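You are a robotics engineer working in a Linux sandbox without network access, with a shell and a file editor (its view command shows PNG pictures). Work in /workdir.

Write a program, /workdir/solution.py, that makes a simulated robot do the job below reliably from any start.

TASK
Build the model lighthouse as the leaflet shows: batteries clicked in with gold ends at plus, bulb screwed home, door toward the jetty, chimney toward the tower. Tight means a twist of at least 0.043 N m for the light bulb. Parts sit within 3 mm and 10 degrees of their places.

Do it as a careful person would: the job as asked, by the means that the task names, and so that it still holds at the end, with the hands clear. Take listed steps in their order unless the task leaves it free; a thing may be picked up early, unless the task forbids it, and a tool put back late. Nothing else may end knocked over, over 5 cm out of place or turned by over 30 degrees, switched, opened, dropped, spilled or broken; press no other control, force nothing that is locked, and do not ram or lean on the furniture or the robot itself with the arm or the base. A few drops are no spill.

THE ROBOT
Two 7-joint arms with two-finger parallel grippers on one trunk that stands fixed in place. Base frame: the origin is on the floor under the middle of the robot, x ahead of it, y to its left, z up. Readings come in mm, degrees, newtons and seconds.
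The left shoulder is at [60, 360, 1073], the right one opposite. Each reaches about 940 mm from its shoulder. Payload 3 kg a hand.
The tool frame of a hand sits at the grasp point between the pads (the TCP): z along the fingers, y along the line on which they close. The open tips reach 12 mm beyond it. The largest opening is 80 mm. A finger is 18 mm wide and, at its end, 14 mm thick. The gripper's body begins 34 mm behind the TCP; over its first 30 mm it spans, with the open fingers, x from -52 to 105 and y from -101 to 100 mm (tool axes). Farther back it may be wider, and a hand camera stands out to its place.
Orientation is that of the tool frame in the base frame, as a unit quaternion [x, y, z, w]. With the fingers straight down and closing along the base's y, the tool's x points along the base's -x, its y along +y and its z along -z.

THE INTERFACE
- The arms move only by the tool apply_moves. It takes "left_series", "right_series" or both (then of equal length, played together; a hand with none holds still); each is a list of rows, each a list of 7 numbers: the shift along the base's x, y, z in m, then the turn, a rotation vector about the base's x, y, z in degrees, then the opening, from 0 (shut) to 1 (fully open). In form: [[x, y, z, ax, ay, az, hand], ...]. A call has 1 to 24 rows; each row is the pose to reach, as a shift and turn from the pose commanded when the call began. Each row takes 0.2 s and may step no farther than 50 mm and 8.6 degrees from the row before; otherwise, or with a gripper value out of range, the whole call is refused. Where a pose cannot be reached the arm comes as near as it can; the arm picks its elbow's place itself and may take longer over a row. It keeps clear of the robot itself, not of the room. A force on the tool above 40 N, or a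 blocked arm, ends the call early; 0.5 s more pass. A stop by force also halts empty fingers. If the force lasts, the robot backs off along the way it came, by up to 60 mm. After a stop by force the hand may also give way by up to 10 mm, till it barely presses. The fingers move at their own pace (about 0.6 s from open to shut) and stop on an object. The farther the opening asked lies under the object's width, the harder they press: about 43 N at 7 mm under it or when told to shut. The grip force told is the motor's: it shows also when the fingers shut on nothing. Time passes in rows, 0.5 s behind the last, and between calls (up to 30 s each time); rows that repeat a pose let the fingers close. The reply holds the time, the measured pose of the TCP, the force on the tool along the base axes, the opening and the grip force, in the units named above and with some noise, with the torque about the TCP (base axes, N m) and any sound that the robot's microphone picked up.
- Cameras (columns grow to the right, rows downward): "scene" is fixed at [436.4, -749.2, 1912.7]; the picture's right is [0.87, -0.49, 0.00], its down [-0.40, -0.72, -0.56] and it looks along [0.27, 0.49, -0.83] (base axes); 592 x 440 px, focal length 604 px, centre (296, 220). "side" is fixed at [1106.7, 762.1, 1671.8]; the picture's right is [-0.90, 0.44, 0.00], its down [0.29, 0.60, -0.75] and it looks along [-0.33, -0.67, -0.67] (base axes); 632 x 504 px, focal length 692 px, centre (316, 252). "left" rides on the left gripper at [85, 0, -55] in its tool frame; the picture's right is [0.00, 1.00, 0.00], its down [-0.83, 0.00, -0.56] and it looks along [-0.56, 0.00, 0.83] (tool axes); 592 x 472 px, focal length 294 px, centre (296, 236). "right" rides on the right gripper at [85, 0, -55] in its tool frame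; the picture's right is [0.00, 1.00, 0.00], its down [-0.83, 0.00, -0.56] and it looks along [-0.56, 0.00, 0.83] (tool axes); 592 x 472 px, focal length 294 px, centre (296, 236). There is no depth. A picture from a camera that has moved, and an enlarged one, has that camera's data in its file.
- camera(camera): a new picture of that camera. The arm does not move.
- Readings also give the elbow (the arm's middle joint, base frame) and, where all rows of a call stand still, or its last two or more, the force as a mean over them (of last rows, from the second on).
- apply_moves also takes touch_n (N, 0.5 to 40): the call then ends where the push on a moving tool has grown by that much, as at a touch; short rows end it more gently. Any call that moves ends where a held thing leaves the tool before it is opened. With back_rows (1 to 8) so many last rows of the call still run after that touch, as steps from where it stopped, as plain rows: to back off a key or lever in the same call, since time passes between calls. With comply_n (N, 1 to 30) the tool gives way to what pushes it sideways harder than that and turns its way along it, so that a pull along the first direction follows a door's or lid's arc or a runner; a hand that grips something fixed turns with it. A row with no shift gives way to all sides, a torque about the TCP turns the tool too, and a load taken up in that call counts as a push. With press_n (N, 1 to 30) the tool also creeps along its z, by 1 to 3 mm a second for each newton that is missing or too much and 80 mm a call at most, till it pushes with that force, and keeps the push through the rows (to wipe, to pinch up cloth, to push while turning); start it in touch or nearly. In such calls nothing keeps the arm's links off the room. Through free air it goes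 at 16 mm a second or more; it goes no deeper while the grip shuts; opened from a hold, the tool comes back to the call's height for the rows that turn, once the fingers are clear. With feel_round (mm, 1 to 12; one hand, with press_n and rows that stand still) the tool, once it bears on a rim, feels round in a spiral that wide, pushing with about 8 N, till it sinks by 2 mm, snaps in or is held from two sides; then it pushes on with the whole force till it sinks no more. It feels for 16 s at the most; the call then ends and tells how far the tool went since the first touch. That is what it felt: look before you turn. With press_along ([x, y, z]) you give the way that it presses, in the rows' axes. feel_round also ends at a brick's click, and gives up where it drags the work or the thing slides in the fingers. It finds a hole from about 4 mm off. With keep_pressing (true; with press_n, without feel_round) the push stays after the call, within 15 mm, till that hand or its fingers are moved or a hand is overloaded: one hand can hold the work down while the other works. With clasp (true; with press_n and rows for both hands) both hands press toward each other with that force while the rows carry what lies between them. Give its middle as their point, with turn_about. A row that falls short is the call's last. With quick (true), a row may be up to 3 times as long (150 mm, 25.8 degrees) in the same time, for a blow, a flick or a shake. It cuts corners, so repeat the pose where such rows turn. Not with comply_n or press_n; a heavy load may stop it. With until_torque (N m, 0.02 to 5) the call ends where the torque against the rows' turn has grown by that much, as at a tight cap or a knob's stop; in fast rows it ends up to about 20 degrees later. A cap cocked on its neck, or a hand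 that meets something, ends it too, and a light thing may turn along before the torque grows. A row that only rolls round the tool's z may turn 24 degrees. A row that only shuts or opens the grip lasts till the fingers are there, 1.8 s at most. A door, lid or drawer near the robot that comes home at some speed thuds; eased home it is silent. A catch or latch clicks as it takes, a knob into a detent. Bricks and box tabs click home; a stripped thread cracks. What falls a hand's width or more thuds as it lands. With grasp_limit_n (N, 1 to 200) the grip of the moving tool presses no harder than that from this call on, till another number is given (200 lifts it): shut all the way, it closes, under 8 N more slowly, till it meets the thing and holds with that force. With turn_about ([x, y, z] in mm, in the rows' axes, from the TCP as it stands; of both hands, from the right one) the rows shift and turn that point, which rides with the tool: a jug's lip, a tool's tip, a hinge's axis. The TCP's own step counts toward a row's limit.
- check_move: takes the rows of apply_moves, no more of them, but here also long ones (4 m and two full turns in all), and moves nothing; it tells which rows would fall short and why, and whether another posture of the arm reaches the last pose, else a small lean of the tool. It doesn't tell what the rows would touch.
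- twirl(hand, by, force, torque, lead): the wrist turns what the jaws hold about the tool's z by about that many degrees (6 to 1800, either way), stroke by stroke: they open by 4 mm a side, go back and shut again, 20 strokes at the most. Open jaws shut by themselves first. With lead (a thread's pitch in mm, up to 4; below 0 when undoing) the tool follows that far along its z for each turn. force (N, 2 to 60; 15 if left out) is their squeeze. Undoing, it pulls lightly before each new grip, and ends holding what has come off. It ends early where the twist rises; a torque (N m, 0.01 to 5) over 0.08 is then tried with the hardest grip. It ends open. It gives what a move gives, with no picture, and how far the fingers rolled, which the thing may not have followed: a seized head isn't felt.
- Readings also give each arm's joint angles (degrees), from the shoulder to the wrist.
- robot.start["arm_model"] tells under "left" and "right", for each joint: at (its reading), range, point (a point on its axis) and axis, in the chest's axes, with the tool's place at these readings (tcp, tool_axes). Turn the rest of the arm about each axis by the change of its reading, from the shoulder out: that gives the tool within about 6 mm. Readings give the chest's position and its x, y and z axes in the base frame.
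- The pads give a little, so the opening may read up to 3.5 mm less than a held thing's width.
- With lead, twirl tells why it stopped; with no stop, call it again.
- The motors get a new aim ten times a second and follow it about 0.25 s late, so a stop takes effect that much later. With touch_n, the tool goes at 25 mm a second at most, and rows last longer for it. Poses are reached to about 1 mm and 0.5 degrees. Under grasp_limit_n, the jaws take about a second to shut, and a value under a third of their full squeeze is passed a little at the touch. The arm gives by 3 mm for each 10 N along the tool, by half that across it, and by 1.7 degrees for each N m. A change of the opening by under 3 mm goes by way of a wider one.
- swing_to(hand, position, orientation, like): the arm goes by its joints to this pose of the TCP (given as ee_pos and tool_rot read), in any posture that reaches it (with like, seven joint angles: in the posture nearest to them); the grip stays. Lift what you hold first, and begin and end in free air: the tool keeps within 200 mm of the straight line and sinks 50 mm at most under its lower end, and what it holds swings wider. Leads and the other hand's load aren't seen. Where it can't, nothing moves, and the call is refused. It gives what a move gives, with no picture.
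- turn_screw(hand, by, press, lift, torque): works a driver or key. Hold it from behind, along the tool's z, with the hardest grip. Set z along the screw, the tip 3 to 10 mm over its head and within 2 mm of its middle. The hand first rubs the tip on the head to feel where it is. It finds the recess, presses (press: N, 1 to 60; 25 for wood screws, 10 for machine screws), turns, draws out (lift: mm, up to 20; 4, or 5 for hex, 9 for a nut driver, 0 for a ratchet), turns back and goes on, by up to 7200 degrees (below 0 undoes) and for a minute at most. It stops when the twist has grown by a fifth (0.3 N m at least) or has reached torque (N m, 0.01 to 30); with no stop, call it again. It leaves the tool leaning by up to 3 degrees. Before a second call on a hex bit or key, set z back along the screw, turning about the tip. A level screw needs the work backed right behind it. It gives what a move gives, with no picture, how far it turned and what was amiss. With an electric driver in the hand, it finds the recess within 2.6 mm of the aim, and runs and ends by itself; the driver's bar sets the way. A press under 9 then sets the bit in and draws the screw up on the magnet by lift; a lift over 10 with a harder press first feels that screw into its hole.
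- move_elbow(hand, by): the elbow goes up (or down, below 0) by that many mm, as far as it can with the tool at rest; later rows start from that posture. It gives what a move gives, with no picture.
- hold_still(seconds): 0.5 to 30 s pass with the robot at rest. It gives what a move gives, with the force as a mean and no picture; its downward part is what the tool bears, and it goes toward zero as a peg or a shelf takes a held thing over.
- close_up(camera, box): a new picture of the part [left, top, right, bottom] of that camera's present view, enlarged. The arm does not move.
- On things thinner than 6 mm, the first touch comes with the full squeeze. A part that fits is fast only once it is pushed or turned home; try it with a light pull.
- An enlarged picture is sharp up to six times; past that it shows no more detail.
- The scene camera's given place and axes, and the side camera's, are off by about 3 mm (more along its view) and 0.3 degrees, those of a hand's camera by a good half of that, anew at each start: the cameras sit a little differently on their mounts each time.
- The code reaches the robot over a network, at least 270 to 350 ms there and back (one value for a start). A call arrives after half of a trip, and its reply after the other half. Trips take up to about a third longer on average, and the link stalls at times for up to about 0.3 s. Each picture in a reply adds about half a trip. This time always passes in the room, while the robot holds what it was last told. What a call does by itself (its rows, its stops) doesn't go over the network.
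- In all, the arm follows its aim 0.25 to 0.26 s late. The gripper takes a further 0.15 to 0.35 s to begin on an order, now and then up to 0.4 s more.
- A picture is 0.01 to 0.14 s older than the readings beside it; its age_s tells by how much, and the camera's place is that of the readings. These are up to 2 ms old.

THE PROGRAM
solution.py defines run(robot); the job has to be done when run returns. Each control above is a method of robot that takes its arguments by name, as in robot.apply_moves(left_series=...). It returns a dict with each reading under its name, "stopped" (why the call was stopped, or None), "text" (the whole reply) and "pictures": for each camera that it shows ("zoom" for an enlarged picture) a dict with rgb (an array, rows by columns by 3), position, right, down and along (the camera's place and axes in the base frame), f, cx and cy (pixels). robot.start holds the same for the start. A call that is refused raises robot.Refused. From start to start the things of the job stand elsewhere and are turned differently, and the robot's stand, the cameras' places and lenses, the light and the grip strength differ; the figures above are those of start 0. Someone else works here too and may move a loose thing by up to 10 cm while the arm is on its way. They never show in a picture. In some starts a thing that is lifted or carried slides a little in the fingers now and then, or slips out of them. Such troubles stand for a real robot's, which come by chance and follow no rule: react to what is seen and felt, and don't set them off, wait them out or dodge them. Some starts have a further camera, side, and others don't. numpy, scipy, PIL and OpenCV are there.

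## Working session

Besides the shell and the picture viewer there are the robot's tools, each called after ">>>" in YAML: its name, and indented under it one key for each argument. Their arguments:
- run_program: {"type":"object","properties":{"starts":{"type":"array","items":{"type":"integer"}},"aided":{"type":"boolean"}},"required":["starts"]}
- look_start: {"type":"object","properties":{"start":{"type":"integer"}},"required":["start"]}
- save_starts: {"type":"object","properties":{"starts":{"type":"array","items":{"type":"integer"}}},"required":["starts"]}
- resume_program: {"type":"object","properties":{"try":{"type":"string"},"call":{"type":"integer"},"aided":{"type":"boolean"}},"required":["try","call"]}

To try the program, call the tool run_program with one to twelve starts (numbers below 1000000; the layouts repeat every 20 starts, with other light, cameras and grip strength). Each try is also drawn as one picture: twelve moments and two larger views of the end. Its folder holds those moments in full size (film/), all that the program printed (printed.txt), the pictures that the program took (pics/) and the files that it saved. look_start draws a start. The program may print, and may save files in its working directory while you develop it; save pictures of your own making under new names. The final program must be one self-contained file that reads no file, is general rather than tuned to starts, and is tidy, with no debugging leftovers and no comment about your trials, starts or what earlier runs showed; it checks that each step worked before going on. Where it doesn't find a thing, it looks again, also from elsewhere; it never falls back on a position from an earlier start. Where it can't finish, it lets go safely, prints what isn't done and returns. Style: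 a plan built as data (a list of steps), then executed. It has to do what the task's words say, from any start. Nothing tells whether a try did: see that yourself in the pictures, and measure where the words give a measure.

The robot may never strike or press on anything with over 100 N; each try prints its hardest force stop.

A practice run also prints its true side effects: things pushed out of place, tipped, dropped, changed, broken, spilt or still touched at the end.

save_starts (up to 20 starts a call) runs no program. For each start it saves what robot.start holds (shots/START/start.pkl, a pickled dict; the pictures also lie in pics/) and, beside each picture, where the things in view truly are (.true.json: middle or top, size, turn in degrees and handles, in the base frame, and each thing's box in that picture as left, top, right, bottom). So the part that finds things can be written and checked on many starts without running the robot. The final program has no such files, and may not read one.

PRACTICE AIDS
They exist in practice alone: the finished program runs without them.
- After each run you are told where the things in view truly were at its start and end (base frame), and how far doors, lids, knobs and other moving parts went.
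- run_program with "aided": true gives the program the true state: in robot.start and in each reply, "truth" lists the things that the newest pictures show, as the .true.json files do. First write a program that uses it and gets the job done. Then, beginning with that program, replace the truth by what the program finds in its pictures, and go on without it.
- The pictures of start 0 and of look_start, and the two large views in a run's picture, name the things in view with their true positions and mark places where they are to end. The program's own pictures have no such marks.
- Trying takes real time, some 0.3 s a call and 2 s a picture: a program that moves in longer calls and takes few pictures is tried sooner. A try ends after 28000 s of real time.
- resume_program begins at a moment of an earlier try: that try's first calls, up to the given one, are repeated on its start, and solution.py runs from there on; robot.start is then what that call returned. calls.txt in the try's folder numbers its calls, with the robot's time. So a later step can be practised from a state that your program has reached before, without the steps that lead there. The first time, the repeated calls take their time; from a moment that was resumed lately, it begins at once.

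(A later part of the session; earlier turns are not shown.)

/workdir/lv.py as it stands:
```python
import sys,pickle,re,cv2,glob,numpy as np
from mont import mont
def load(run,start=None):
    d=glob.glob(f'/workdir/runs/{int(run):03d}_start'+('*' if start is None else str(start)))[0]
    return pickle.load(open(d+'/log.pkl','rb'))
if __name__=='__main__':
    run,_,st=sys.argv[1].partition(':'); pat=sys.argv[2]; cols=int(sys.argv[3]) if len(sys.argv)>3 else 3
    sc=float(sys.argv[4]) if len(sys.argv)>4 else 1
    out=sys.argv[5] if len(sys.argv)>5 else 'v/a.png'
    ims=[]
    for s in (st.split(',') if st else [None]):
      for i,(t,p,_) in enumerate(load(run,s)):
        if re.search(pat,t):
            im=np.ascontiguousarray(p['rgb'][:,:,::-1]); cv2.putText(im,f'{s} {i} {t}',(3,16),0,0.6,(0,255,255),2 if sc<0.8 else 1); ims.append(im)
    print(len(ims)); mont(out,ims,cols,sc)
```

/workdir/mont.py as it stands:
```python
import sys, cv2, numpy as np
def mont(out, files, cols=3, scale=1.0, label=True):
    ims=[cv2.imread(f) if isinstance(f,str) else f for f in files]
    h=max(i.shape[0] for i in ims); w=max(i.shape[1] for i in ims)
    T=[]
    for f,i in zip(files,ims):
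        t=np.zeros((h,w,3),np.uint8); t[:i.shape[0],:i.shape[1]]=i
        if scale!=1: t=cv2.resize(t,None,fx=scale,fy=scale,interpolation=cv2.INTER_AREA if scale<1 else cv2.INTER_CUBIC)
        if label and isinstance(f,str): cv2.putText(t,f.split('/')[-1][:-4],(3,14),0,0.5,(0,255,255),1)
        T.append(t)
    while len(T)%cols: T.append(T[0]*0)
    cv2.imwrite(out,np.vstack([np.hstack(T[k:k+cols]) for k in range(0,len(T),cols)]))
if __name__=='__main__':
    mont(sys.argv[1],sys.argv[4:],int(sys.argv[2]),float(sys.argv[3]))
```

View /workdir/start0/pics/000_scene.png

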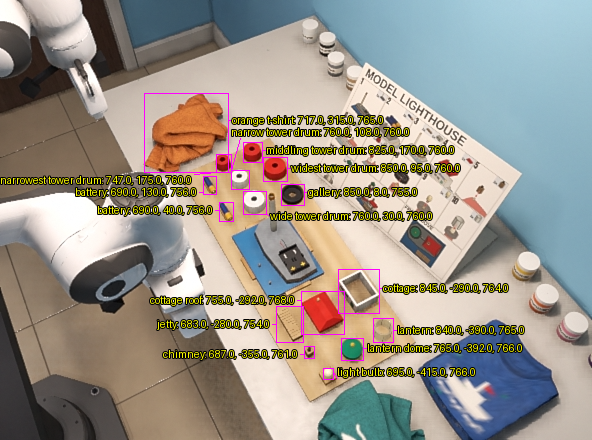

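```bash
cd /workdir && ls runs/009_start12 runs/012_start12 && head -c 2500 runs/009_start12/calls.txt; cat dev/t1.py dev/t2.py dev/t7.py
```

```text
runs/009_start12:
calls.txt
film
film.png
log.pkl
pics
printed.txt
solution.py

runs/012_start12:
calls.txt
film
film.png
log.pkl
pics
printed.txt
solution.py
1 1.9 s apply_moves
2 5.2 s apply_moves
3 8.0 s apply_moves
4 9.8 s apply_moves
5 12.2 s apply_moves
6 13.4 s apply_moves
7 15.0 s apply_moves
8 15.3 s camera
9 15.8 s close_up
10 17.9 s apply_moves
11 19.9 s apply_moves
12 21.3 s apply_moves
13 23.2 s apply_moves
14 23.5 s camera
15 24.0 s close_up
16 26.6 s apply_moves
17 28.0 s apply_moves
18 28.3 s camera
19 28.8 s close_up
20 29.2 s camera
21 30.8 s apply_moves
22 33.9 s apply_moves
23 34.2 s camera
24 37.5 s apply_moves
25 37.8 s camera
26 39.1 s apply_moves
27 39.5 s camera
28 39.9 s close_up
29 41.5 s apply_moves
30 44.6 s apply_moves
31 47.4 s apply_moves
32 49.2 s apply_moves
33 51.4 s apply_moves
34 52.8 s apply_moves
35 54.4 s apply_moves
36 54.7 s camera
37 55.2 s close_up
38 58.5 s apply_moves
39 61.2 s apply_moves
40 62.6 s apply_moves
41 64.6 s apply_moves
42 64.9 s camera
43 65.3 s close_up
44 67.1 s apply_moves
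45 68.5 s apply_moves
46 68.8 s camera
47 69.3 s close_up
48 69.7 s camera
49 71.5 s apply_moves
50 74.3 s apply_moves
51 74.6 s camera
52 76.6 s apply_moves
53 76.9 s camera
54 78.2 s apply_moves
55 78.5 s camera
56 78.9 s close_up
57 80.7 s apply_moves
58 83.8 s apply_moves
59 85.8 s apply_moves
60 87.2 s apply_moves
61 88.7 s apply_moves
62 90.5 s apply_moves
63 92.5 s apply_moves
64 93.9 s apply_moves
65 95.5 s apply_moves
66 95.8 s camera
67 96.2 s close_up
68 98.0 s apply_moves
69 100.0 s apply_moves
70 101.8 s apply_moves
71 102.2 s camera
72 102.6 s close_up
73 104.2 s apply_moves
74 105.6 s apply_moves
75 105.9 s camera
76 106.3 s close_up
77 108.1 s apply_moves
78 111.3 s apply_moves
79 113.3 s apply_moves
80 114.7 s apply_moves
81 116.5 s apply_moves
82 118.7 s apply_moves
83 120.1 s apply_moves
84 121.7 s apply_moves
85 122.0 s camera
86 122.5 s close_up
87 124.2 s apply_moves
88 126.0 s apply_moves
89 127.4 s apply_moves
90 128.8 s apply_moves
91 130.9 s apply_moves
92 131.2 s camera
93 131.7 s close_up
94 133.4 s apply_moves
95 134.8 s apply_moves
96 135.1 s camera
97 135.6 s close_up
98 137.3 s apply_moves
99 139.6 s apply_moves
100 142.4 s apply_moves
101 144.2 s apply_moves
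102 146.4 s apply_moves
103 147.6 s apply_moves
104 149.2 s apply_moves
105 149.5 s camera
106 150.0 s close_up
107 151.7 s apply_moves
108 153.5 s apply_moves
109 154.9 s apply_moves
110 157.2 s apply_moves
111 157.5 s camera
112 157.9 s close_up
113 159.5 s apply_moves
114 160.9 s apply_moves
115 161.2 s camera
116 161.7 s close_up
117 163.2 s apply_moves
118 165.2 s apply_moves
119 167.2 s apexec(open('/workdir/dev/t0.py').read())
res={n:[] for n in TRUE}; tt={n:0 for n in TRUE}
for s in map(int,sys.argv[1].split(',')):
    L={t:p for t,p,_ in load(13,s)}
    V={h:View(L['survey_'+h],given(L['survey_'+h])) for h in('left','right')}
    for n,(k,x,y) in TRUE.items():
        h='left' if y>-100 else 'right'; t=time.process_time()
        P=V[h].spot(k,748.2,(750,200 if h=='left' else -200),(200,330),5); tt[n]+=time.process_time()-t
        d=[norm(p[:2,3]-(x,y)) for p in P]
        i=int(np.argmin(d)) if P and min(d)<6 else -1
        res[n].append(f'{i}/{len(P)}'+(f'({d[i]:.0f},{heading(P[i][:,0]):.0f})' if i>=0 else ''))
for n in res: print(n,'%.1f'%tt[n],*res[n])
exec(open('/workdir/dev/t0.py').read())
ims=[]
for s in (0,2):
    L={t:p for t,p,_ in load(13,s)}; v=View(L['survey_right'],given(L['survey_right']))
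    im=None
    for k in (JETTY,LANTERN):
        P=v.spot(k,748.2,(750,-200),(200,330),5); print([p[:2,3] for p in P])
        for p in P: im=overlay(v,k.shape,p,im)
    ims.append(im[:310])
    S=v.edge_strength(1.6); ims.append(cv2.cvtColor(np.clip(S[0]*400+60,0,255).astype(np.uint8),cv2.COLOR_GRAY2BGR)[:310])
mont('v/a.png',ims,2,1.5)
exec(open('/workdir/dev/t0.py').read())
N=[n for n in TRUE if n not in('island','bat2')]; Q={}
for s in (0,2,3,7,10):
  for h in('left','right'):
    off,M,I,x,q,V,L=calib(s,h)
    for n in N:
        t=n+'_'+h
        if t not in L: continue
        _,x,y=TRUE[n]; v=View(L[t][0],frame(-off)@given(L[t][0])@M)
        for m in N:
            if m!=n and s not in (3,): continue
            k=TRUE[m][0]; G=frame((x+1.5,y-1.5,I[2,3]+k.rest),(0,0,-87))
            T,q=locate(v,k,G,[4,4,0,0,0,6*bool(k.symmetry)]); Q.setdefault((m,n),[]).append(round(q,2))
            if m==n and k.symmetry==1: Q.setdefault((m,'flip'),[]).append(round(locate(v,k,T@spin(180),[1,1,0,0,0,1])[1],2))
for m in N: print(m,np.array(Q[m,m]),np.array(Q.get((m,'flip'),[])),sorted([(float(max(Q[m,n])),n) for n in N if n!=m])[-3:])
```

```bash
cd /workdir && cat runs/009_start12/printed.txt | cut -c1-220 | head -90; diff runs/009_start12/solution.py dev/base.py | head -70
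```

```text
mv [ 600. -300. 1000.] e [ 1.  -1.2  1.1] F [0.6, -0.1, 0.3] w 79.7 q4 125
mv [ 450. -450. 1050.] e [-0.5 -0.1  0.8] F [-0.2, 0.4, -0.6] w 79.7 q4 147
mv [ 650.  200. 1000.] e [ 0.3 -0.2 -0.9] F [0.0, -0.1, -0.2] w 80.0 q4 110
--- pick widest
mv [ 850.   95. 1000.] e [-0.3  0.4  0.7] F [0.3, -0.2, -0.4] w 80.0 q4 65
mv [850.  95. 790.] e [ 0.5  0.4 -0.5] F [-0.8, 0.0, -0.5] w 80.0 q4 62
mv [849.65  94.72 790.  ] e [ 0.85  0.68 -0.3 ] F [-0.3, -0.9, -0.3] w 80.0 q4 62
mv [849.3   94.44 790.  ] e [ 0.6   0.26 -0.2 ] F [-0.2, 0.4, -0.2] w 80.0 q4 62
mv [849.3   94.44 765.  ] e [-0.2  -0.54  0.  ] F [0.0, -0.1, 0.5] w 80.0 q4 59
mv [849.3   94.44 765.  ] e [-0.2  -0.44 -0.1 ] F [0.5, 0.6, -0.3] w 54.8 q4 60
mv [850.  95. 785.] e [-0.8  0.1  0.1] F [0.1, 0.2, 0.3] w 54.8 q4 62
mv [850.  95. 940.] e [ 1.   0.1 -0.7] F [-0.4, -0.5, -0.2] w 54.8 q4 67
--- put widest
mv [760. -68. 940.] e [0.  1.2 1. ] F [0.8, 0.3, 0.0] w 54.8 q4 72
mv [760. -68. 924.] e [-1. -1.  0.] F [-0.7, -0.5, -0.9] w 54.8 q4 73
mv [760.7 -67.3 924. ] e [-1.3 -0.8 -0.3] F [-1.5, -0.3, -0.2] w 54.8 q4 73
mv [761.12 -67.23 924.  ] e [-0.42 -0.47  0.8 ] F [-1.0, -0.9, -0.2] w 54.8 q4 72
mv [760.63 -67.44 924.  ] e [ 0.17 -0.26  0.8 ] F [-0.2, 0.1, -0.1] w 54.8 q4 72
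mv [760.63 -67.44 871.  ] e [-0.53 -0.46  0.  ] F [0.3, 0.3, -0.1] w 54.8 q4 72
   above seat [ 0.1  0.1 -3. ]
mv [760.1 -67.9 871. ] e [0.1 0.1 0.2] F [-0.5, 0.8, 0.4] w 71.7 q4 72
mv [760.1 -67.9 901. ] e [-0.7  0.9  0.2] F [0.6, -0.2, 0.7] w 71.7 q4 73
mv [760. -68. 950.] e [-0.3  0.9  0.4] F [-1.0, -0.6, 0.3] w 71.7 q4 72
--- pick wide
mv [760.  30. 950.] e [ 1.8 -1.1 -1.2] F [-0.7, -0.6, -1.0] w 74.7 q4 88
mv [760.  30. 790.] e [-0.2 -0.7  1.9] F [0.0, -0.7, 0.1] w 74.7 q4 85
mv [760.14  30.49 790.  ] e [ 0.36 -0.49  1.1 ] F [0.3, 0.5, 0.5] w 74.7 q4 85
mv [760.14  30.49 765.  ] e [0.56 0.11 0.6 ] F [-0.3, 0.0, 1.5] w 74.7 q4 83
mv [760.14  30.49 765.  ] e [0.66 0.21 0.7 ] F [-0.1, -0.1, -0.2] w 51.1 q4 83
mv [760.  30. 785.] e [-0.4 -0.3 -0.6] F [0.1, 1.0, -0.3] w 51.1 q4 84
mv [760.  30. 940.] e [-0.5 -0.1 -0.4] F [0.7, -0.6, -0.3] w 51.1 q4 89
--- put wide
mv [760. -68. 940.] e [ 0.2 -1.2  1.8] F [-0.4, -0.1, -0.1] w 51.1 q4 72
mv [760. -68. 924.] e [ 1.5 -1.3  0.9] F [0.0, 0.0, 0.1] w 51.1 q4 72
mv [758.95 -67.09 924.  ] e [ 1.75 -0.81  0.8 ] F [0.3, -1.1, -0.1] w 51.1 q4 72
mv [758.46 -67.16 924.  ] e [ 0.74 -1.04  0.8 ] F [0.0, 0.4, 0.1] w 51.1 q4 73
mv [759.02 -67.02 924.  ] e [ 0.78 -0.18  0.6 ] F [-0.5, -0.5, -1.0] w 51.1 q4 73
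mv [759.02 -67.02 871.  ] e [ 0.78 -1.08  1.2 ] F [0.4, 0.0, -0.3] w 51.1 q4 72
   above seat [-0.2 -0.1 -1.8]
mv [759.8 -68.1 872.2] e [ 0.   0.  -0.5] F [0.2, 0.1, -0.2] w 67.1 q4 72
mv [759.8 -68.1 902.2] e [ 0.2  0.4 -1.3] F [0.1, 0.2, 0.7] w 67.1 q4 72
mv [760. -68. 950.] e [-0.3  0.9 -1.4] F [0.3, -0.1, 0.6] w 67.1 q4 72
--- pick middling
mv [825. 170. 950.] e [ 1.4 -0.4 -1.1] F [-0.9, 0.4, 0.2] w 69.8 q4 84
mv [825. 170. 790.] e [-0.6  2.9  1.7] F [0.2, -0.2, -0.8] w 69.8 q4 80
mv [825.42 167.97 790.  ] e [-0.22  2.23  1.7 ] F [-0.1, 0.5, -0.7] w 69.8 q4 80
mv [825.42 167.97 765.  ] e [ 0.28  0.63 -0.6 ] F [0.4, -0.2, -0.2] w 69.8 q4 78
mv [825.42 167.97 765.  ] e [ 0.28  0.63 -0.6 ] F [0.4, -1.0, 0.3] w 45.1 q4 78
mv [825. 170. 785.] e [ 0.5  0.6 -1. ] F [0.7, 1.4, 0.2] w 45.1 q4 80
mv [825. 170. 940.] e [-0.6  1.5  1.5] F [0.3, 0.3, -0.2] w 45.1 q4 85
--- put middling
mv [760. -68. 940.] e [-0.8 -1.8 -1.6] F [0.0, -0.8, -0.3] w 45.1 q4 72
mv [760. -68. 924.] e [-0.4 -0.7 -1.4] F [0.1, 0.4, 0.4] w 45.1 q4 73
mv [760.28 -67.51 924.  ] e [-1.18  0.21 -0.9 ] F [0.4, 0.8, 0.3] w 45.1 q4 73
mv [760.91 -68.   924.  ] e [-0.51  0.2  -1.1 ] F [0.1, -0.2, -0.4] w 45.1 q4 73
mv [760.91 -68.   871.  ] e [-0.71 -0.5  -1.2 ] F [-0.2, -0.6, -0.6] w 45.1 q4 72
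   above seat [ 0.2 -0.5 -4.2]
mv [760.2 -68.5 869.8] e [0.1 0.  0.3] F [0.1, 0.0, 0.7] w 61.9 q4 72
mv [760.2 -68.5 899.8] e [-0.5  0.7 -0.2] F [0.1, 0.2, -0.4] w 61.9 q4 73
mv [760. -68. 950.] e [-0.5  0.1 -0.2] F [-0.9, 0.1, 0.8] w 61.9 q4 72
--- pick narrow
mv [760. 108. 950.] e [ 0.5 -1.2  0.4] F [-0.5, 0.0, -1.2] w 65.4 q4 97
mv [760. 108. 790.] e [ 0.8  0.2 -0.8] F [1.1, -0.2, 0.1] w 65.4 q4 93
mv [759.44 107.86 790.  ] e [-0.04  0.14 -1.1 ] F [-0.5, -0.4, -0.2] w 65.4 q4 94
mv [759.86 107.86 790.  ] e [-0.16  1.04  0.  ] F [0.7, -0.2, -0.7] w 65.4 q4 94
mv [760.07 107.23 790.  ] e [0.63 0.87 0.2 ] F [-0.6, -0.6, -0.8] w 65.4 q4 93
mv [760.07 107.23 765.  ] e [ 0.33 -0.13  0.7 ] F [0.3, -0.2, 0.8] w 65.4 q4 92
mv [760.07 107.23 765.  ] e [ 0.23 -0.03  0.5 ] F [0.8, 1.3, 0.6] w 41.1 q4 92
mv [760. 108. 785.] e [-0.5  0.4  0.6] F [-0.9, -0.1, 0.2] w 41.1 q4 94
mv [760. 108. 940.] e [ 2.2 -1.1  1.7] F [0.0, -0.7, -0.7] w 41.1 q4 97
--- put narrow
mv [760. -68. 940.] e [1.8 0.1 0.8] F [0.3, -0.5, 0.3] w 40.1 q4 72
mv [760. -68. 924.] e [1.  0.6 1.4] F [0.6, 0.4, 0.2] w 40.1 q4 72
mv [759.3  -68.42 924.  ] e [1.3  0.02 0.5 ] F [-0.5, -0.4, -1.0] w 40.1 q4 72
mv [758.88 -68.14 924.  ] e [1.32 0.34 0.5 ] F [0.4, -0.2, -0.4] w 40.1 q4 72
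mv [758.88 -68.14 871.  ] e [1.52 0.34 0.  ] F [0.1, 0.0, -0.3] w 40.1 q4 72
   above seat [ 0.4  0.2 -3. ]
mv [760.4 -67.8 871. ] e [0.  0.  0.4] F [0.3, 0.3, 0.1] w 57.6 q4 72
mv [760.4 -67.8 901. ] e [-0.1  0.1  1.3] F [-0.9, -0.4, -0.7] w 57.6 q4 72
mv [760. -68. 950.] e [-0.6 -0.2  0. ] F [0.6, 0.4, -1.6] w 57.6 q4 72
--- pick narrowest
mv [747. 175. 950.] e [-0.3 -0.2  2.7] F [0.5, -0.6, 0.6] w 60.4 q4 106
mv [747. 175. 790.] e [ 0.3 -0.6  2. ] F [0.7, -0.9, 0.0] w 60.4 q4 102
mv [746.79 175.42 790.  ] e [-0.49 -0.12  2.  ] F [-0.2, 0.2, -0.2] w 60.4 q4 102
mv [747.28 175.21 790.  ] e [-0.08 -0.01  1.1 ] F [0.0, -0.4, 0.0] w 60.4 q4 102
mv [747.28 175.21 765.  ] e [-0.18  0.79  0.5 ] F [-0.7, 0.0, 0.0] w 60.4 q4 100
mv [747.28 175.21 765.  ] e [-0.28  0.59  0.7 ] F [0.4, -0.7, 0.2] w 36.0 q4 100
mv [747. 175. 785.] e [-0.3  0.6  0.4] F [1.0, -0.5, 0.3] w 36.2 q4 102
mv [747. 175. 940.] e [-0.2  2.3  0.3] F [0.6, 0.6, -0.5] w 36.2 q4 106
--- put narrowest
93,119d92
< def where(b):
<     r=b.r.camera(camera='scene'); return {t['name']:np.array(t['centre'],float) for t in r['truth']}
< def run(robot):
<     b=Bot(robot); h='right'
<     try:
<         b.move('right',[600,-300,1000],toolR(0))
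<         b.move('right',[450,-450,1050],toolR(0))
<         W=where(b); post=W.get('model island',np.array([740.,-120]))[:2]+[20,52]
<         h='left'
<         b.move(h,[650,200,1000],toolR(-100))
<         for k,n in enumerate(['widest','wide','middling','narrow','narrowest']):
<             c=W[n+' tower drum']; hd=np.degrees(np.arctan2(c[1]-360,c[0]-60))
<             pick(b,h,[c[0],c[1],765],toolR(hd-180,22,hd),0,80-5*k,tag=n,up=940)
<             z=789+24*k
<             put(b,h,[*post,max(z,874)],toolR(-211,22,-31),72-5*k,clear=924-max(z,874),up=940,tag=n)
<             b.move(h,[*post,950])
<         c=W['gallery']
<         b.move(h,[c[0],c[1],950],toolR(-211,30,-31))
<         b.move(h,[c[0],c[1],940],toolR(-62,0,-62)@np.eye(3) if False else toolR(-225,35,-45))
<         r=robot.check_move(left_series=[[0,0,-.175]+list(Rot.from_matrix(toolR(-242,40,-62)@b.cmd[h][1].T).as_rotvec(degrees=True))+[1]]); print(r['text'])
<         pick(b,h,[c[0],c[1],765],toolR(-242,40,-62),0,70,tag='gallery',up=940)
<         put(b,h,[*post,909],toolR(-211,40,-31),68,clear=16,up=940,tag='gallery')
<         b.move(h,[*post,970])
<         b.move(h,[600,200,1050],toolR(-120))
<         b.move(h,[450,400,1050],toolR(-90))
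<         truth(b)
<     finally: b.save()
```

```bash
cd /workdir && for r in 4 7 9 10 11; do python3 - <<E
from lv import load
try: print($r,[t for t,_,_ in load($r)])
except Exception as e: print($r,e)
E
done; cat runs/007_start12/printed.txt | cut -c1-200 | head -70
```

```text
4 ['A_full', 'A_cottage', 'A_roof', 'A_chimney', 'A_jetty', 'A_lantern', 'A_dome', 'A_bulb', 'pad', 'pad', 'B_full', 'B_cottage', 'B_roof', 'B_chimney', 'B_jetty', 'B_lantern', 'B_dome', 'B_bulb', 'C_full', 'C_holder', 'C_pegs', 'D_full', 'D_holder', 'D_pegs', 'D_top', 'E_full', 'E_holder', 'E_pegs', 'E_top', 'F_full', 'F_cottage', 'F_roof', 'F_chimney', 'F_jetty', 'F_lantern', 'F_dome', 'F_bulb', 'G_full', 'G_d1', 'G_d2', 'G_d3', 'G_d4', 'G_d5', 'G_gallery', 'G_bat', 'H_full', 'H_d1', 'H_d2', 'H_d3', 'H_d4', 'H_d5', 'H_gallery', 'H_bat']
7 ['bat0_heldfull', 'bat0_held', 'bat0_infull', 'bat0_in', 'bat0_afterfull', 'bat0_after', 'f', 'bat0_pressed', 'bat1_heldfull', 'bat1_held', 'bat1_infull', 'bat1_in', 'bat1_afterfull', 'bat1_after', 'f', 'bat1_pressed', 'jetty_heldfull', 'jetty_held', 'jetty_infull', 'jetty_in', 'jetty_afterfull', 'jetty_after', 'cottage_heldfull', 'cottage_held', 'cottage_infull', 'cottage_in', 'cottage_afterfull', 'cottage_after', 'roof_heldfull', 'roof_held', 'roof_infull', 'roof_in', 'roof_afterfull', 'roof_after', 'chimney_heldfull', 'chimney_held', 'chimney_infull', 'chimney_in', 'chimney_afterfull', 'chimney_after']
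9 ['widest_heldfull', 'widest_held', 'widest_infull', 'widest_in', 'widest_afterfull', 'widest_after', 'wide_heldfull', 'wide_held', 'wide_infull', 'wide_in', 'wide_afterfull', 'wide_after', 'middling_heldfull', 'middling_held', 'middling_infull', 'middling_in', 'middling_afterfull', 'middling_after', 'narrow_heldfull', 'narrow_held', 'narrow_infull', 'narrow_in', 'narrow_afterfull', 'narrow_after', 'narrowest_heldfull', 'narrowest_held', 'narrowest_infull', 'narrowest_in', 'narrowest_afterfull', 'narrowest_after', 'gallery_heldfull', 'gallery_held', 'gallery_infull', 'gallery_in', 'gallery_afterfull', 'gallery_after']
10 ['rim_heldfull', 'rim_held', 'rim_infull', 'rim_in', 'rim_afterfull', 'rim_after', 'gallery_heldfull', 'gallery_held', 'gallery_infull', 'gallery_in', 'gallery_afterfull', 'gallery_after', 'bulb_heldfull', 'bulb_held', 'f', 'bulb_in']
11 ['f', 'bulb_in', 'f', 'bulb_in']
mv [ 450.  400. 1050.] e [-1.2  0.2  0. ] F [0.0, -0.7, 0.1] w 80.0 q4 149
--- pick bat0
mv [ 690.   40. 1090.] e [0.6 0.4 1.6] F [0.0, -0.2, 0.5] w 30.4 q4 56
mv [690.   40.  789.5] e [ 0.2 -0.1  0.7] F [-0.6, 0.8, 0.4] w 30.4 q4 72
mv [690.   40.  764.5] e [-0.8  0.7 -0.2] F [0.2, -0.1, -0.2] w 30.4 q4 71
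mv [690.   40.  764.5] e [-0.2  0.5  0.6] F [-0.2, -0.3, 0.2] w 12.9 q4 71
mv [690.   40.  784.5] e [ 0.7 -0.4 -0.5] F [-0.2, -0.3, -1.2] w 12.9 q4 72
mv [690.  40. 930.] e [ 0.2 -1.   1.2] F [0.3, 0.1, 0.0] w 12.6 q4 73
--- put bat0
mv [ 772. -162.  930.] e [-0.4 -0.2  0.4] F [0.1, 0.1, 0.3] w 12.6 q4 76
mv [ 772.  -162.   809.1] e [-2.  -1.2 -1.6] F [0.3, 0.2, -0.3] w 12.6 q4 77
mv [ 773.4  -161.16  809.1 ] e [-1.6  -0.94 -0.6 ] F [-0.1, 0.5, -0.3] w 12.6 q4 76
mv [ 773.4  -161.16  788.1 ] e [-0.9  -0.84  9.5 ] F [0.6, -0.3, -1.3] w 12.6 q4 76 stopped in row 6 (right hand): TOUCH
   above seat [0.5 0.  6.5]
mv [ 772.5 -162.   797.6] e [0.6 0.4 1.1] F [-0.5, -0.1, 1.4] w 20.2 q4 76
mv [ 772.5 -162.   827.6] e [0.  0.4 0.7] F [0.0, 0.1, -0.6] w 20.2 q4 77
   T battery [690.0, 130.0, 756.0] -90.0 0
   T battery [772.0, -163.0, 786.0] -90.0 1
mv [ 772. -162.  815.] e [0.1 0.  1.2] F [-0.3, -0.2, -0.7] w 0.0 q4 77
mv [ 772. -162.  795.] e [0.  0.1 6.3] F [0.6, 0.0, 1.0] w 0.0 q4 77 heard: snap stopped in row 10 (right hand): TOUCH
   T battery [690.0, 130.0, 756.0] -90.0 0
   T battery [772.0, -163.0, 782.0] -90.0 10
mv [ 772. -162.  790.] e [ 2.8  0.1 10.4] F [-3.5, -1.5, 18.3] w 0.2 q4 75
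   T battery [690.0, 130.0, 756.0] -90.0 0
   T battery [773.0, -163.0, 782.0] -90.0 20
mv [ 772. -162.  830.] e [ -1.9   1.1 -10. ] F [0.6, 0.8, 1.1] w 0.0 q4 77
mv [ 772. -162.  930.] e [-0.4  0.5  0.3] F [-0.2, -1.2, -1.4] w 0.0 q4 76
--- pick bat1
mv [690. 130. 930.] e [ 0.9 -0.9 -0.1] F [1.0, 0.2, 0.6] w 30.1 q4 65
mv [690.  130.  789.5] e [ 0.  -0.6 -1.2] F [-0.3, -0.2, -0.2] w 30.1 q4 62
mv [690.  130.  764.5] e [-0.3 -1.7 -0.8] F [0.2, 0.4, -0.5] w 30.1 q4 60
mv [690.  130.  764.5] e [-0.2 -1.6 -0.7] F [-0.4, -1.3, 0.7] w 18.8 q4 60
mv [690.  130.  784.5] e [-0.8  0.3 -1.2] F [0.3, 0.0, 0.9] w 5.7 q4 62 stopped in row 2 (right hand): the held thing left the tool; the commanded pose is now the measured one
mv [690. 130. 930.] e [-0.9 -0.1  0.7] F [0.4, 0.4, 0.1] w 0.0 q4 65
--- put bat1
mv [ 748. -162.  930.] e [-0.3  0.1  1.6] F [-0.3, -0.3, 0.6] w 0.0 q4 89
mv [ 748.  -162.   809.1] e [-1.  -1.1  0.1] F [-0.2, -0.6, 0.8] w 0.0 q4 89
mv [ 748.7  -161.23  809.1 ] e [-0.8  -0.67  0.  ] F [0.0, 0.1, 0.4] w 0.0 q4 88
mv [ 748.7  -161.23  788.1 ] e [-0.9  -0.17  7.9 ] F [-0.5, 0.1, 0.9] w 0.0 q4 88 stopped in row 6 (right hand): TOUCH
   above seat [-0.2  0.6  4.9]
mv [ 747.8 -161.4  796. ] e [-2.1  0.   0.7] F [-6.8, -0.3, 1.3] w 19.1 q4 88
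mv [ 747.8 -161.4  826. ] e [0.8 0.4 0.7] F [0.0, -0.6, -0.1] w 20.2 q4 89
   T battery [691.0, 129.0, 756.0] -90.0 15
   T battery [775.0, -163.0, 782.0] -87.0 65
mv [ 748. -162.  815.] e [-0.4  0.1 -0.1] F [-0.2, 0.6, -0.8] w 0.0 q4 84
mv [ 748. -162.  795.] e [-0.3  0.1 -0.2] F [0.0, -0.1, -0.5] w 0.0 q4 84
   T battery [691.0, 129.0, 756.0] -90.0 15
   T battery [775.0, -163.0, 782.0] -87.0 65
mv [ 748. -162.  790.] e [0.2 0.8 4.1] F [-1.9, 1.0, 6.2] w 0.0 q4 84
   T battery [691.0, 129.0, 756.0] -90.0 15
   T battery [775.0, -163.0, 782.0] -87.0 65
mv [ 748. -162.  830.] e [-0.3  1.  -0.2] F [0.1, 0.7, 0.1] w 0.0 q4 85
mv [ 748. -162.  930.] e [-0.4 -0.7  2.6] F [0.7, -0.1, 0.5] w 0.0 q4 84
--- pick jetty
mv [ 683. -280.  930.] e [-0.1  0.5  0.7] F [0.8, 0.5, 0.2] w 79.9 q4 109
mv [ 683. -280.  788.] e [-1.   0.7 -0.4] F [0.6, -0.1, 0.1] w 79.9 q4 109
mv [ 683.7  -280.49  788.  ] e [ 0.2  -0.01 -0.2 ] F [-0.8, 0.2, -0.1] w 79.9 q4 108
mv [ 683.07 -280.14  788.  ] e [-0.07  0.44 -0.2 ] F [-0.1, -0.5, 0.6] w 79.9 q4 109
mv [ 683.07 -280.14  763.  ] e [-0.67 -0.66 -0.9 ] F [0.1, 0.3, 0.6] w 79.9 q4 108
mv [ 683.07 -280.14  763.  ] e [-0.57 -0.56 -0.7 ] F [-0.3, -0.3, 0.1] w 73.7 q4 108
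mv [ 683. -280.  783.] e [-0.7 -0.7  0.3] F [-0.2, -0.5, 0.0] w 73.7 q4 108
mv [ 683. -280.  930.] e [-0.7  1.2 -0.2] F [0.1, -0.2, -0.4] w 73.7 q4 109
--- put jetty
mv [ 691.3 -155.   930. ] e [ 0.5 -0.7 -0.1] F [0.2, 0.0, -0.7] w 73.7 q4 100
mv [ 691.3 -155.   790. ] e [0.  0.6 0.3] F [-0.7, -0.3, 0.6] w 73.7 q4 100
mv [ 691.3 -155.   769. ] e [ 0.3  0.  10.9] F [-0.6, 0.4, 1.0] w 73.7 q4 99 stopped in row 6 (right hand): TOUCH
   above seat [0.3 0.  7.9]
mv [ 691.6 -155.   779.9] e [0. 0. 0.] F [0.1, -0.1, 0.3] w 80.1 q4 99
mv [ 691.6 -155.   809.9] e [ 0.7  0.2 -1. ] F [-0.9, -0.4, -0.1] w 80.1 q4 100
mv [ 691. -155.  930.] e [-0.8 -0.4 -0.9] F [1.5, 0.5, 0.0] w 80.1 q4 100
```

```bash
cd /workdir && cat runs/007_start12/printed.txt | cut -c1-200 | tail -n +70; python3 lv.py 7 '_held$|_in$|pressed' 4 0.6 v/a.png; python3 lv.py 9 '_held$|_in$' 4 0.6 v/b.png; python3 lv.py 10 '_held$|_in$|_after$' 4 0.6 v/c.png
```

```text
mv [ 691. -155.  930.] e [-0.8 -0.4 -0.9] F [1.5, 0.5, 0.0] w 80.1 q4 100
--- pick cottage
mv [ 845. -290.  930.] e [ 0.8  1.2 -0.5] F [-0.7, 0.6, 0.8] w 71.9 q4 50
mv [ 845. -290.  799.] e [ 0.6 -0.1 -1.3] F [-0.4, 0.1, 0.8] w 71.9 q4 50
mv [ 844.58 -289.93  799.  ] e [ 0.12  0.33 -0.2 ] F [-0.1, 1.1, -0.4] w 71.9 q4 51
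mv [ 844.58 -289.93  774.  ] e [ 0.12 -0.07  0.3 ] F [1.0, -0.7, -0.3] w 71.9 q4 49
mv [ 844.58 -289.93  774.  ] e [ 0.22 -0.07  0.6 ] F [0.1, -0.8, -0.4] w 55.7 q4 49
mv [ 845. -290.  794.] e [-0.3 -0.3 -0.3] F [-0.6, 0.3, -0.9] w 55.7 q4 51
mv [ 845. -290.  930.] e [ 0.2 -0.3 -1.4] F [0.7, -0.3, -1.1] w 55.7 q4 51
--- put cottage
mv [ 760. -162.  930.] e [ 0.  -0.2 -0.1] F [-0.5, -1.0, -0.9] w 55.6 q4 80
mv [ 760. -162.  820.] e [-1.3  1.3 -0.2] F [0.0, -0.4, 0.3] w 55.6 q4 81
mv [ 760.91 -162.91  820.  ] e [-1.01  0.11 -0.2 ] F [0.8, 1.3, 0.5] w 55.6 q4 81
mv [ 760.98 -162.35  820.  ] e [-0.68  0.25 -0.2 ] F [0.4, -0.2, 0.4] w 55.6 q4 81
mv [ 760.98 -162.35  795.  ] e [-0.48  0.35 13.1 ] F [-0.6, -0.2, -0.9] w 55.6 q4 80 stopped in row 7 (right hand): TOUCH
   above seat [ 0.5  0.  10.1]
mv [ 760.5 -162.   808.1] e [0.  0.  0.5] F [-0.7, -0.7, -0.2] w 67.5 q4 80
mv [ 760.5 -162.   838.1] e [0.  0.5 0.2] F [-0.3, -1.1, 0.6] w 67.5 q4 81
mv [ 760. -162.  930.] e [0.1 2.3 0.6] F [-0.6, -0.7, 0.2] w 67.5 q4 80
--- pick roof
mv [ 755. -292.  930.] e [ 0.9  1.6 -0.1] F [0.2, -0.3, -0.1] w 71.6 q4 90
mv [ 755.  -292.   791.5] e [-0.1  0.4 -0.6] F [1.4, -0.8, 0.0] w 71.6 q4 90
mv [ 755.  -292.   766.5] e [0.5 0.  0.5] F [0.3, 0.3, 0.2] w 71.6 q4 88
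mv [ 755.  -292.   766.5] e [0.5 0.4 0.2] F [0.4, -0.1, 0.2] w 57.7 q4 88
mv [ 755.  -292.   786.5] e [0.1 0.8 0. ] F [0.1, -0.5, -1.1] w 57.7 q4 89
mv [ 755. -292.  930.] e [-0.9 -0.2 -0.6] F [-0.2, -1.3, -1.2] w 57.7 q4 90
--- put roof
mv [ 760. -162.  930.] e [-2.1 -0.3 -1.9] F [0.1, -0.6, -0.1] w 57.7 q4 81
mv [ 760.  -162.   834.5] e [-0.4 -0.9 -0.4] F [0.2, -0.1, -0.5] w 57.7 q4 81
mv [ 760.28 -161.37  834.5 ] e [-0.18 -0.53 -0.6 ] F [0.2, 0.0, -0.3] w 57.7 q4 81
mv [ 760.28 -161.37  813.5 ] e [ 0.12 -0.53  3.1 ] F [-0.4, 0.1, 0.9] w 57.7 q4 81 stopped in row 7 (right hand): TOUCH
   above seat [0.4 0.1 0.1]
mv [ 760.4 -161.9  816.6] e [0. 0. 0.] F [0.2, -0.1, -0.1] w 69.4 q4 81
mv [ 760.4 -161.9  846.6] e [-0.5 -0.9 -0.2] F [-0.6, 0.8, -0.7] w 69.4 q4 81
mv [ 760. -162.  930.] e [0.6 0.3 0.9] F [0.7, -0.1, 0.0] w 69.4 q4 80
--- pick chimney
mv [ 687. -355.  930.] e [0.5 0.7 1.4] F [0.1, 0.5, -0.6] w 42.5 q4 109
mv [ 687. -355.  792.] e [ 2.2 -1.2  1.5] F [0.5, -1.0, 0.7] w 29.5 q4 108
mv [ 685.46 -354.16  792.  ] e [ 2.34 -1.34  1.5 ] F [0.2, 0.2, -0.9] w 29.5 q4 109
mv [ 684.9  -353.81  792.  ] e [ 1.3  -0.99  1.4 ] F [0.8, -0.5, -0.4] w 29.5 q4 109
mv [ 685.46 -353.95  792.  ] e [ 0.84 -0.95  0.5 ] F [-0.3, 0.3, -0.1] w 29.5 q4 109
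mv [ 685.46 -353.95  767.  ] e [ 0.54 -0.15  0.  ] F [0.2, 0.1, -0.9] w 29.5 q4 108
mv [ 685.46 -353.95  767.  ] e [ 0.54 -0.25  0.1 ] F [0.5, 0.4, 0.2] w 13.9 q4 108
mv [ 687. -355.  787.] e [ 0.8 -1.   0.4] F [-0.1, -0.6, 0.3] w 13.9 q4 108
mv [ 687. -355.  930.] e [-1.3  0.   1.2] F [-0.2, -1.0, -1.2] w 13.9 q4 110
--- put chimney
mv [ 760. -144.  930.] e [-0.2 -0.8  2.5] F [-0.1, -0.7, -0.9] w 13.9 q4 78
mv [ 760. -144.  865.] e [-0.4 -1.7  0.6] F [-0.1, 0.0, 0.3] w 13.9 q4 80
mv [ 760.28 -142.81  865.  ] e [-0.98 -1.49  0.8 ] F [0.1, 0.3, -0.1] w 13.9 q4 80
mv [ 760.77 -142.6   865.  ] e [-0.97 -1.1  -0.2 ] F [-0.4, -0.8, 0.3] w 13.9 q4 79
mv [ 760.77 -142.6   844.  ] e [-0.37 -0.5   2.8 ] F [-0.3, 0.1, 4.7] w 13.9 q4 79
   above seat [ 0.4  0.9 -0.2]
mv [ 760.4 -143.1  846.8] e [0.3 0.2 0.2] F [-0.4, 0.7, 0.1] w 28.0 q4 79
mv [ 760.4 -143.1  876.8] e [ 0.   0.  -3.4] F [-1.1, 0.2, -0.1] w 28.0 q4 79
mv [ 760. -144.  960.] e [-0.8  0.6 -3.9] F [0.4, 0.8, -0.1] w 28.0 q4 77
14
12
8
```

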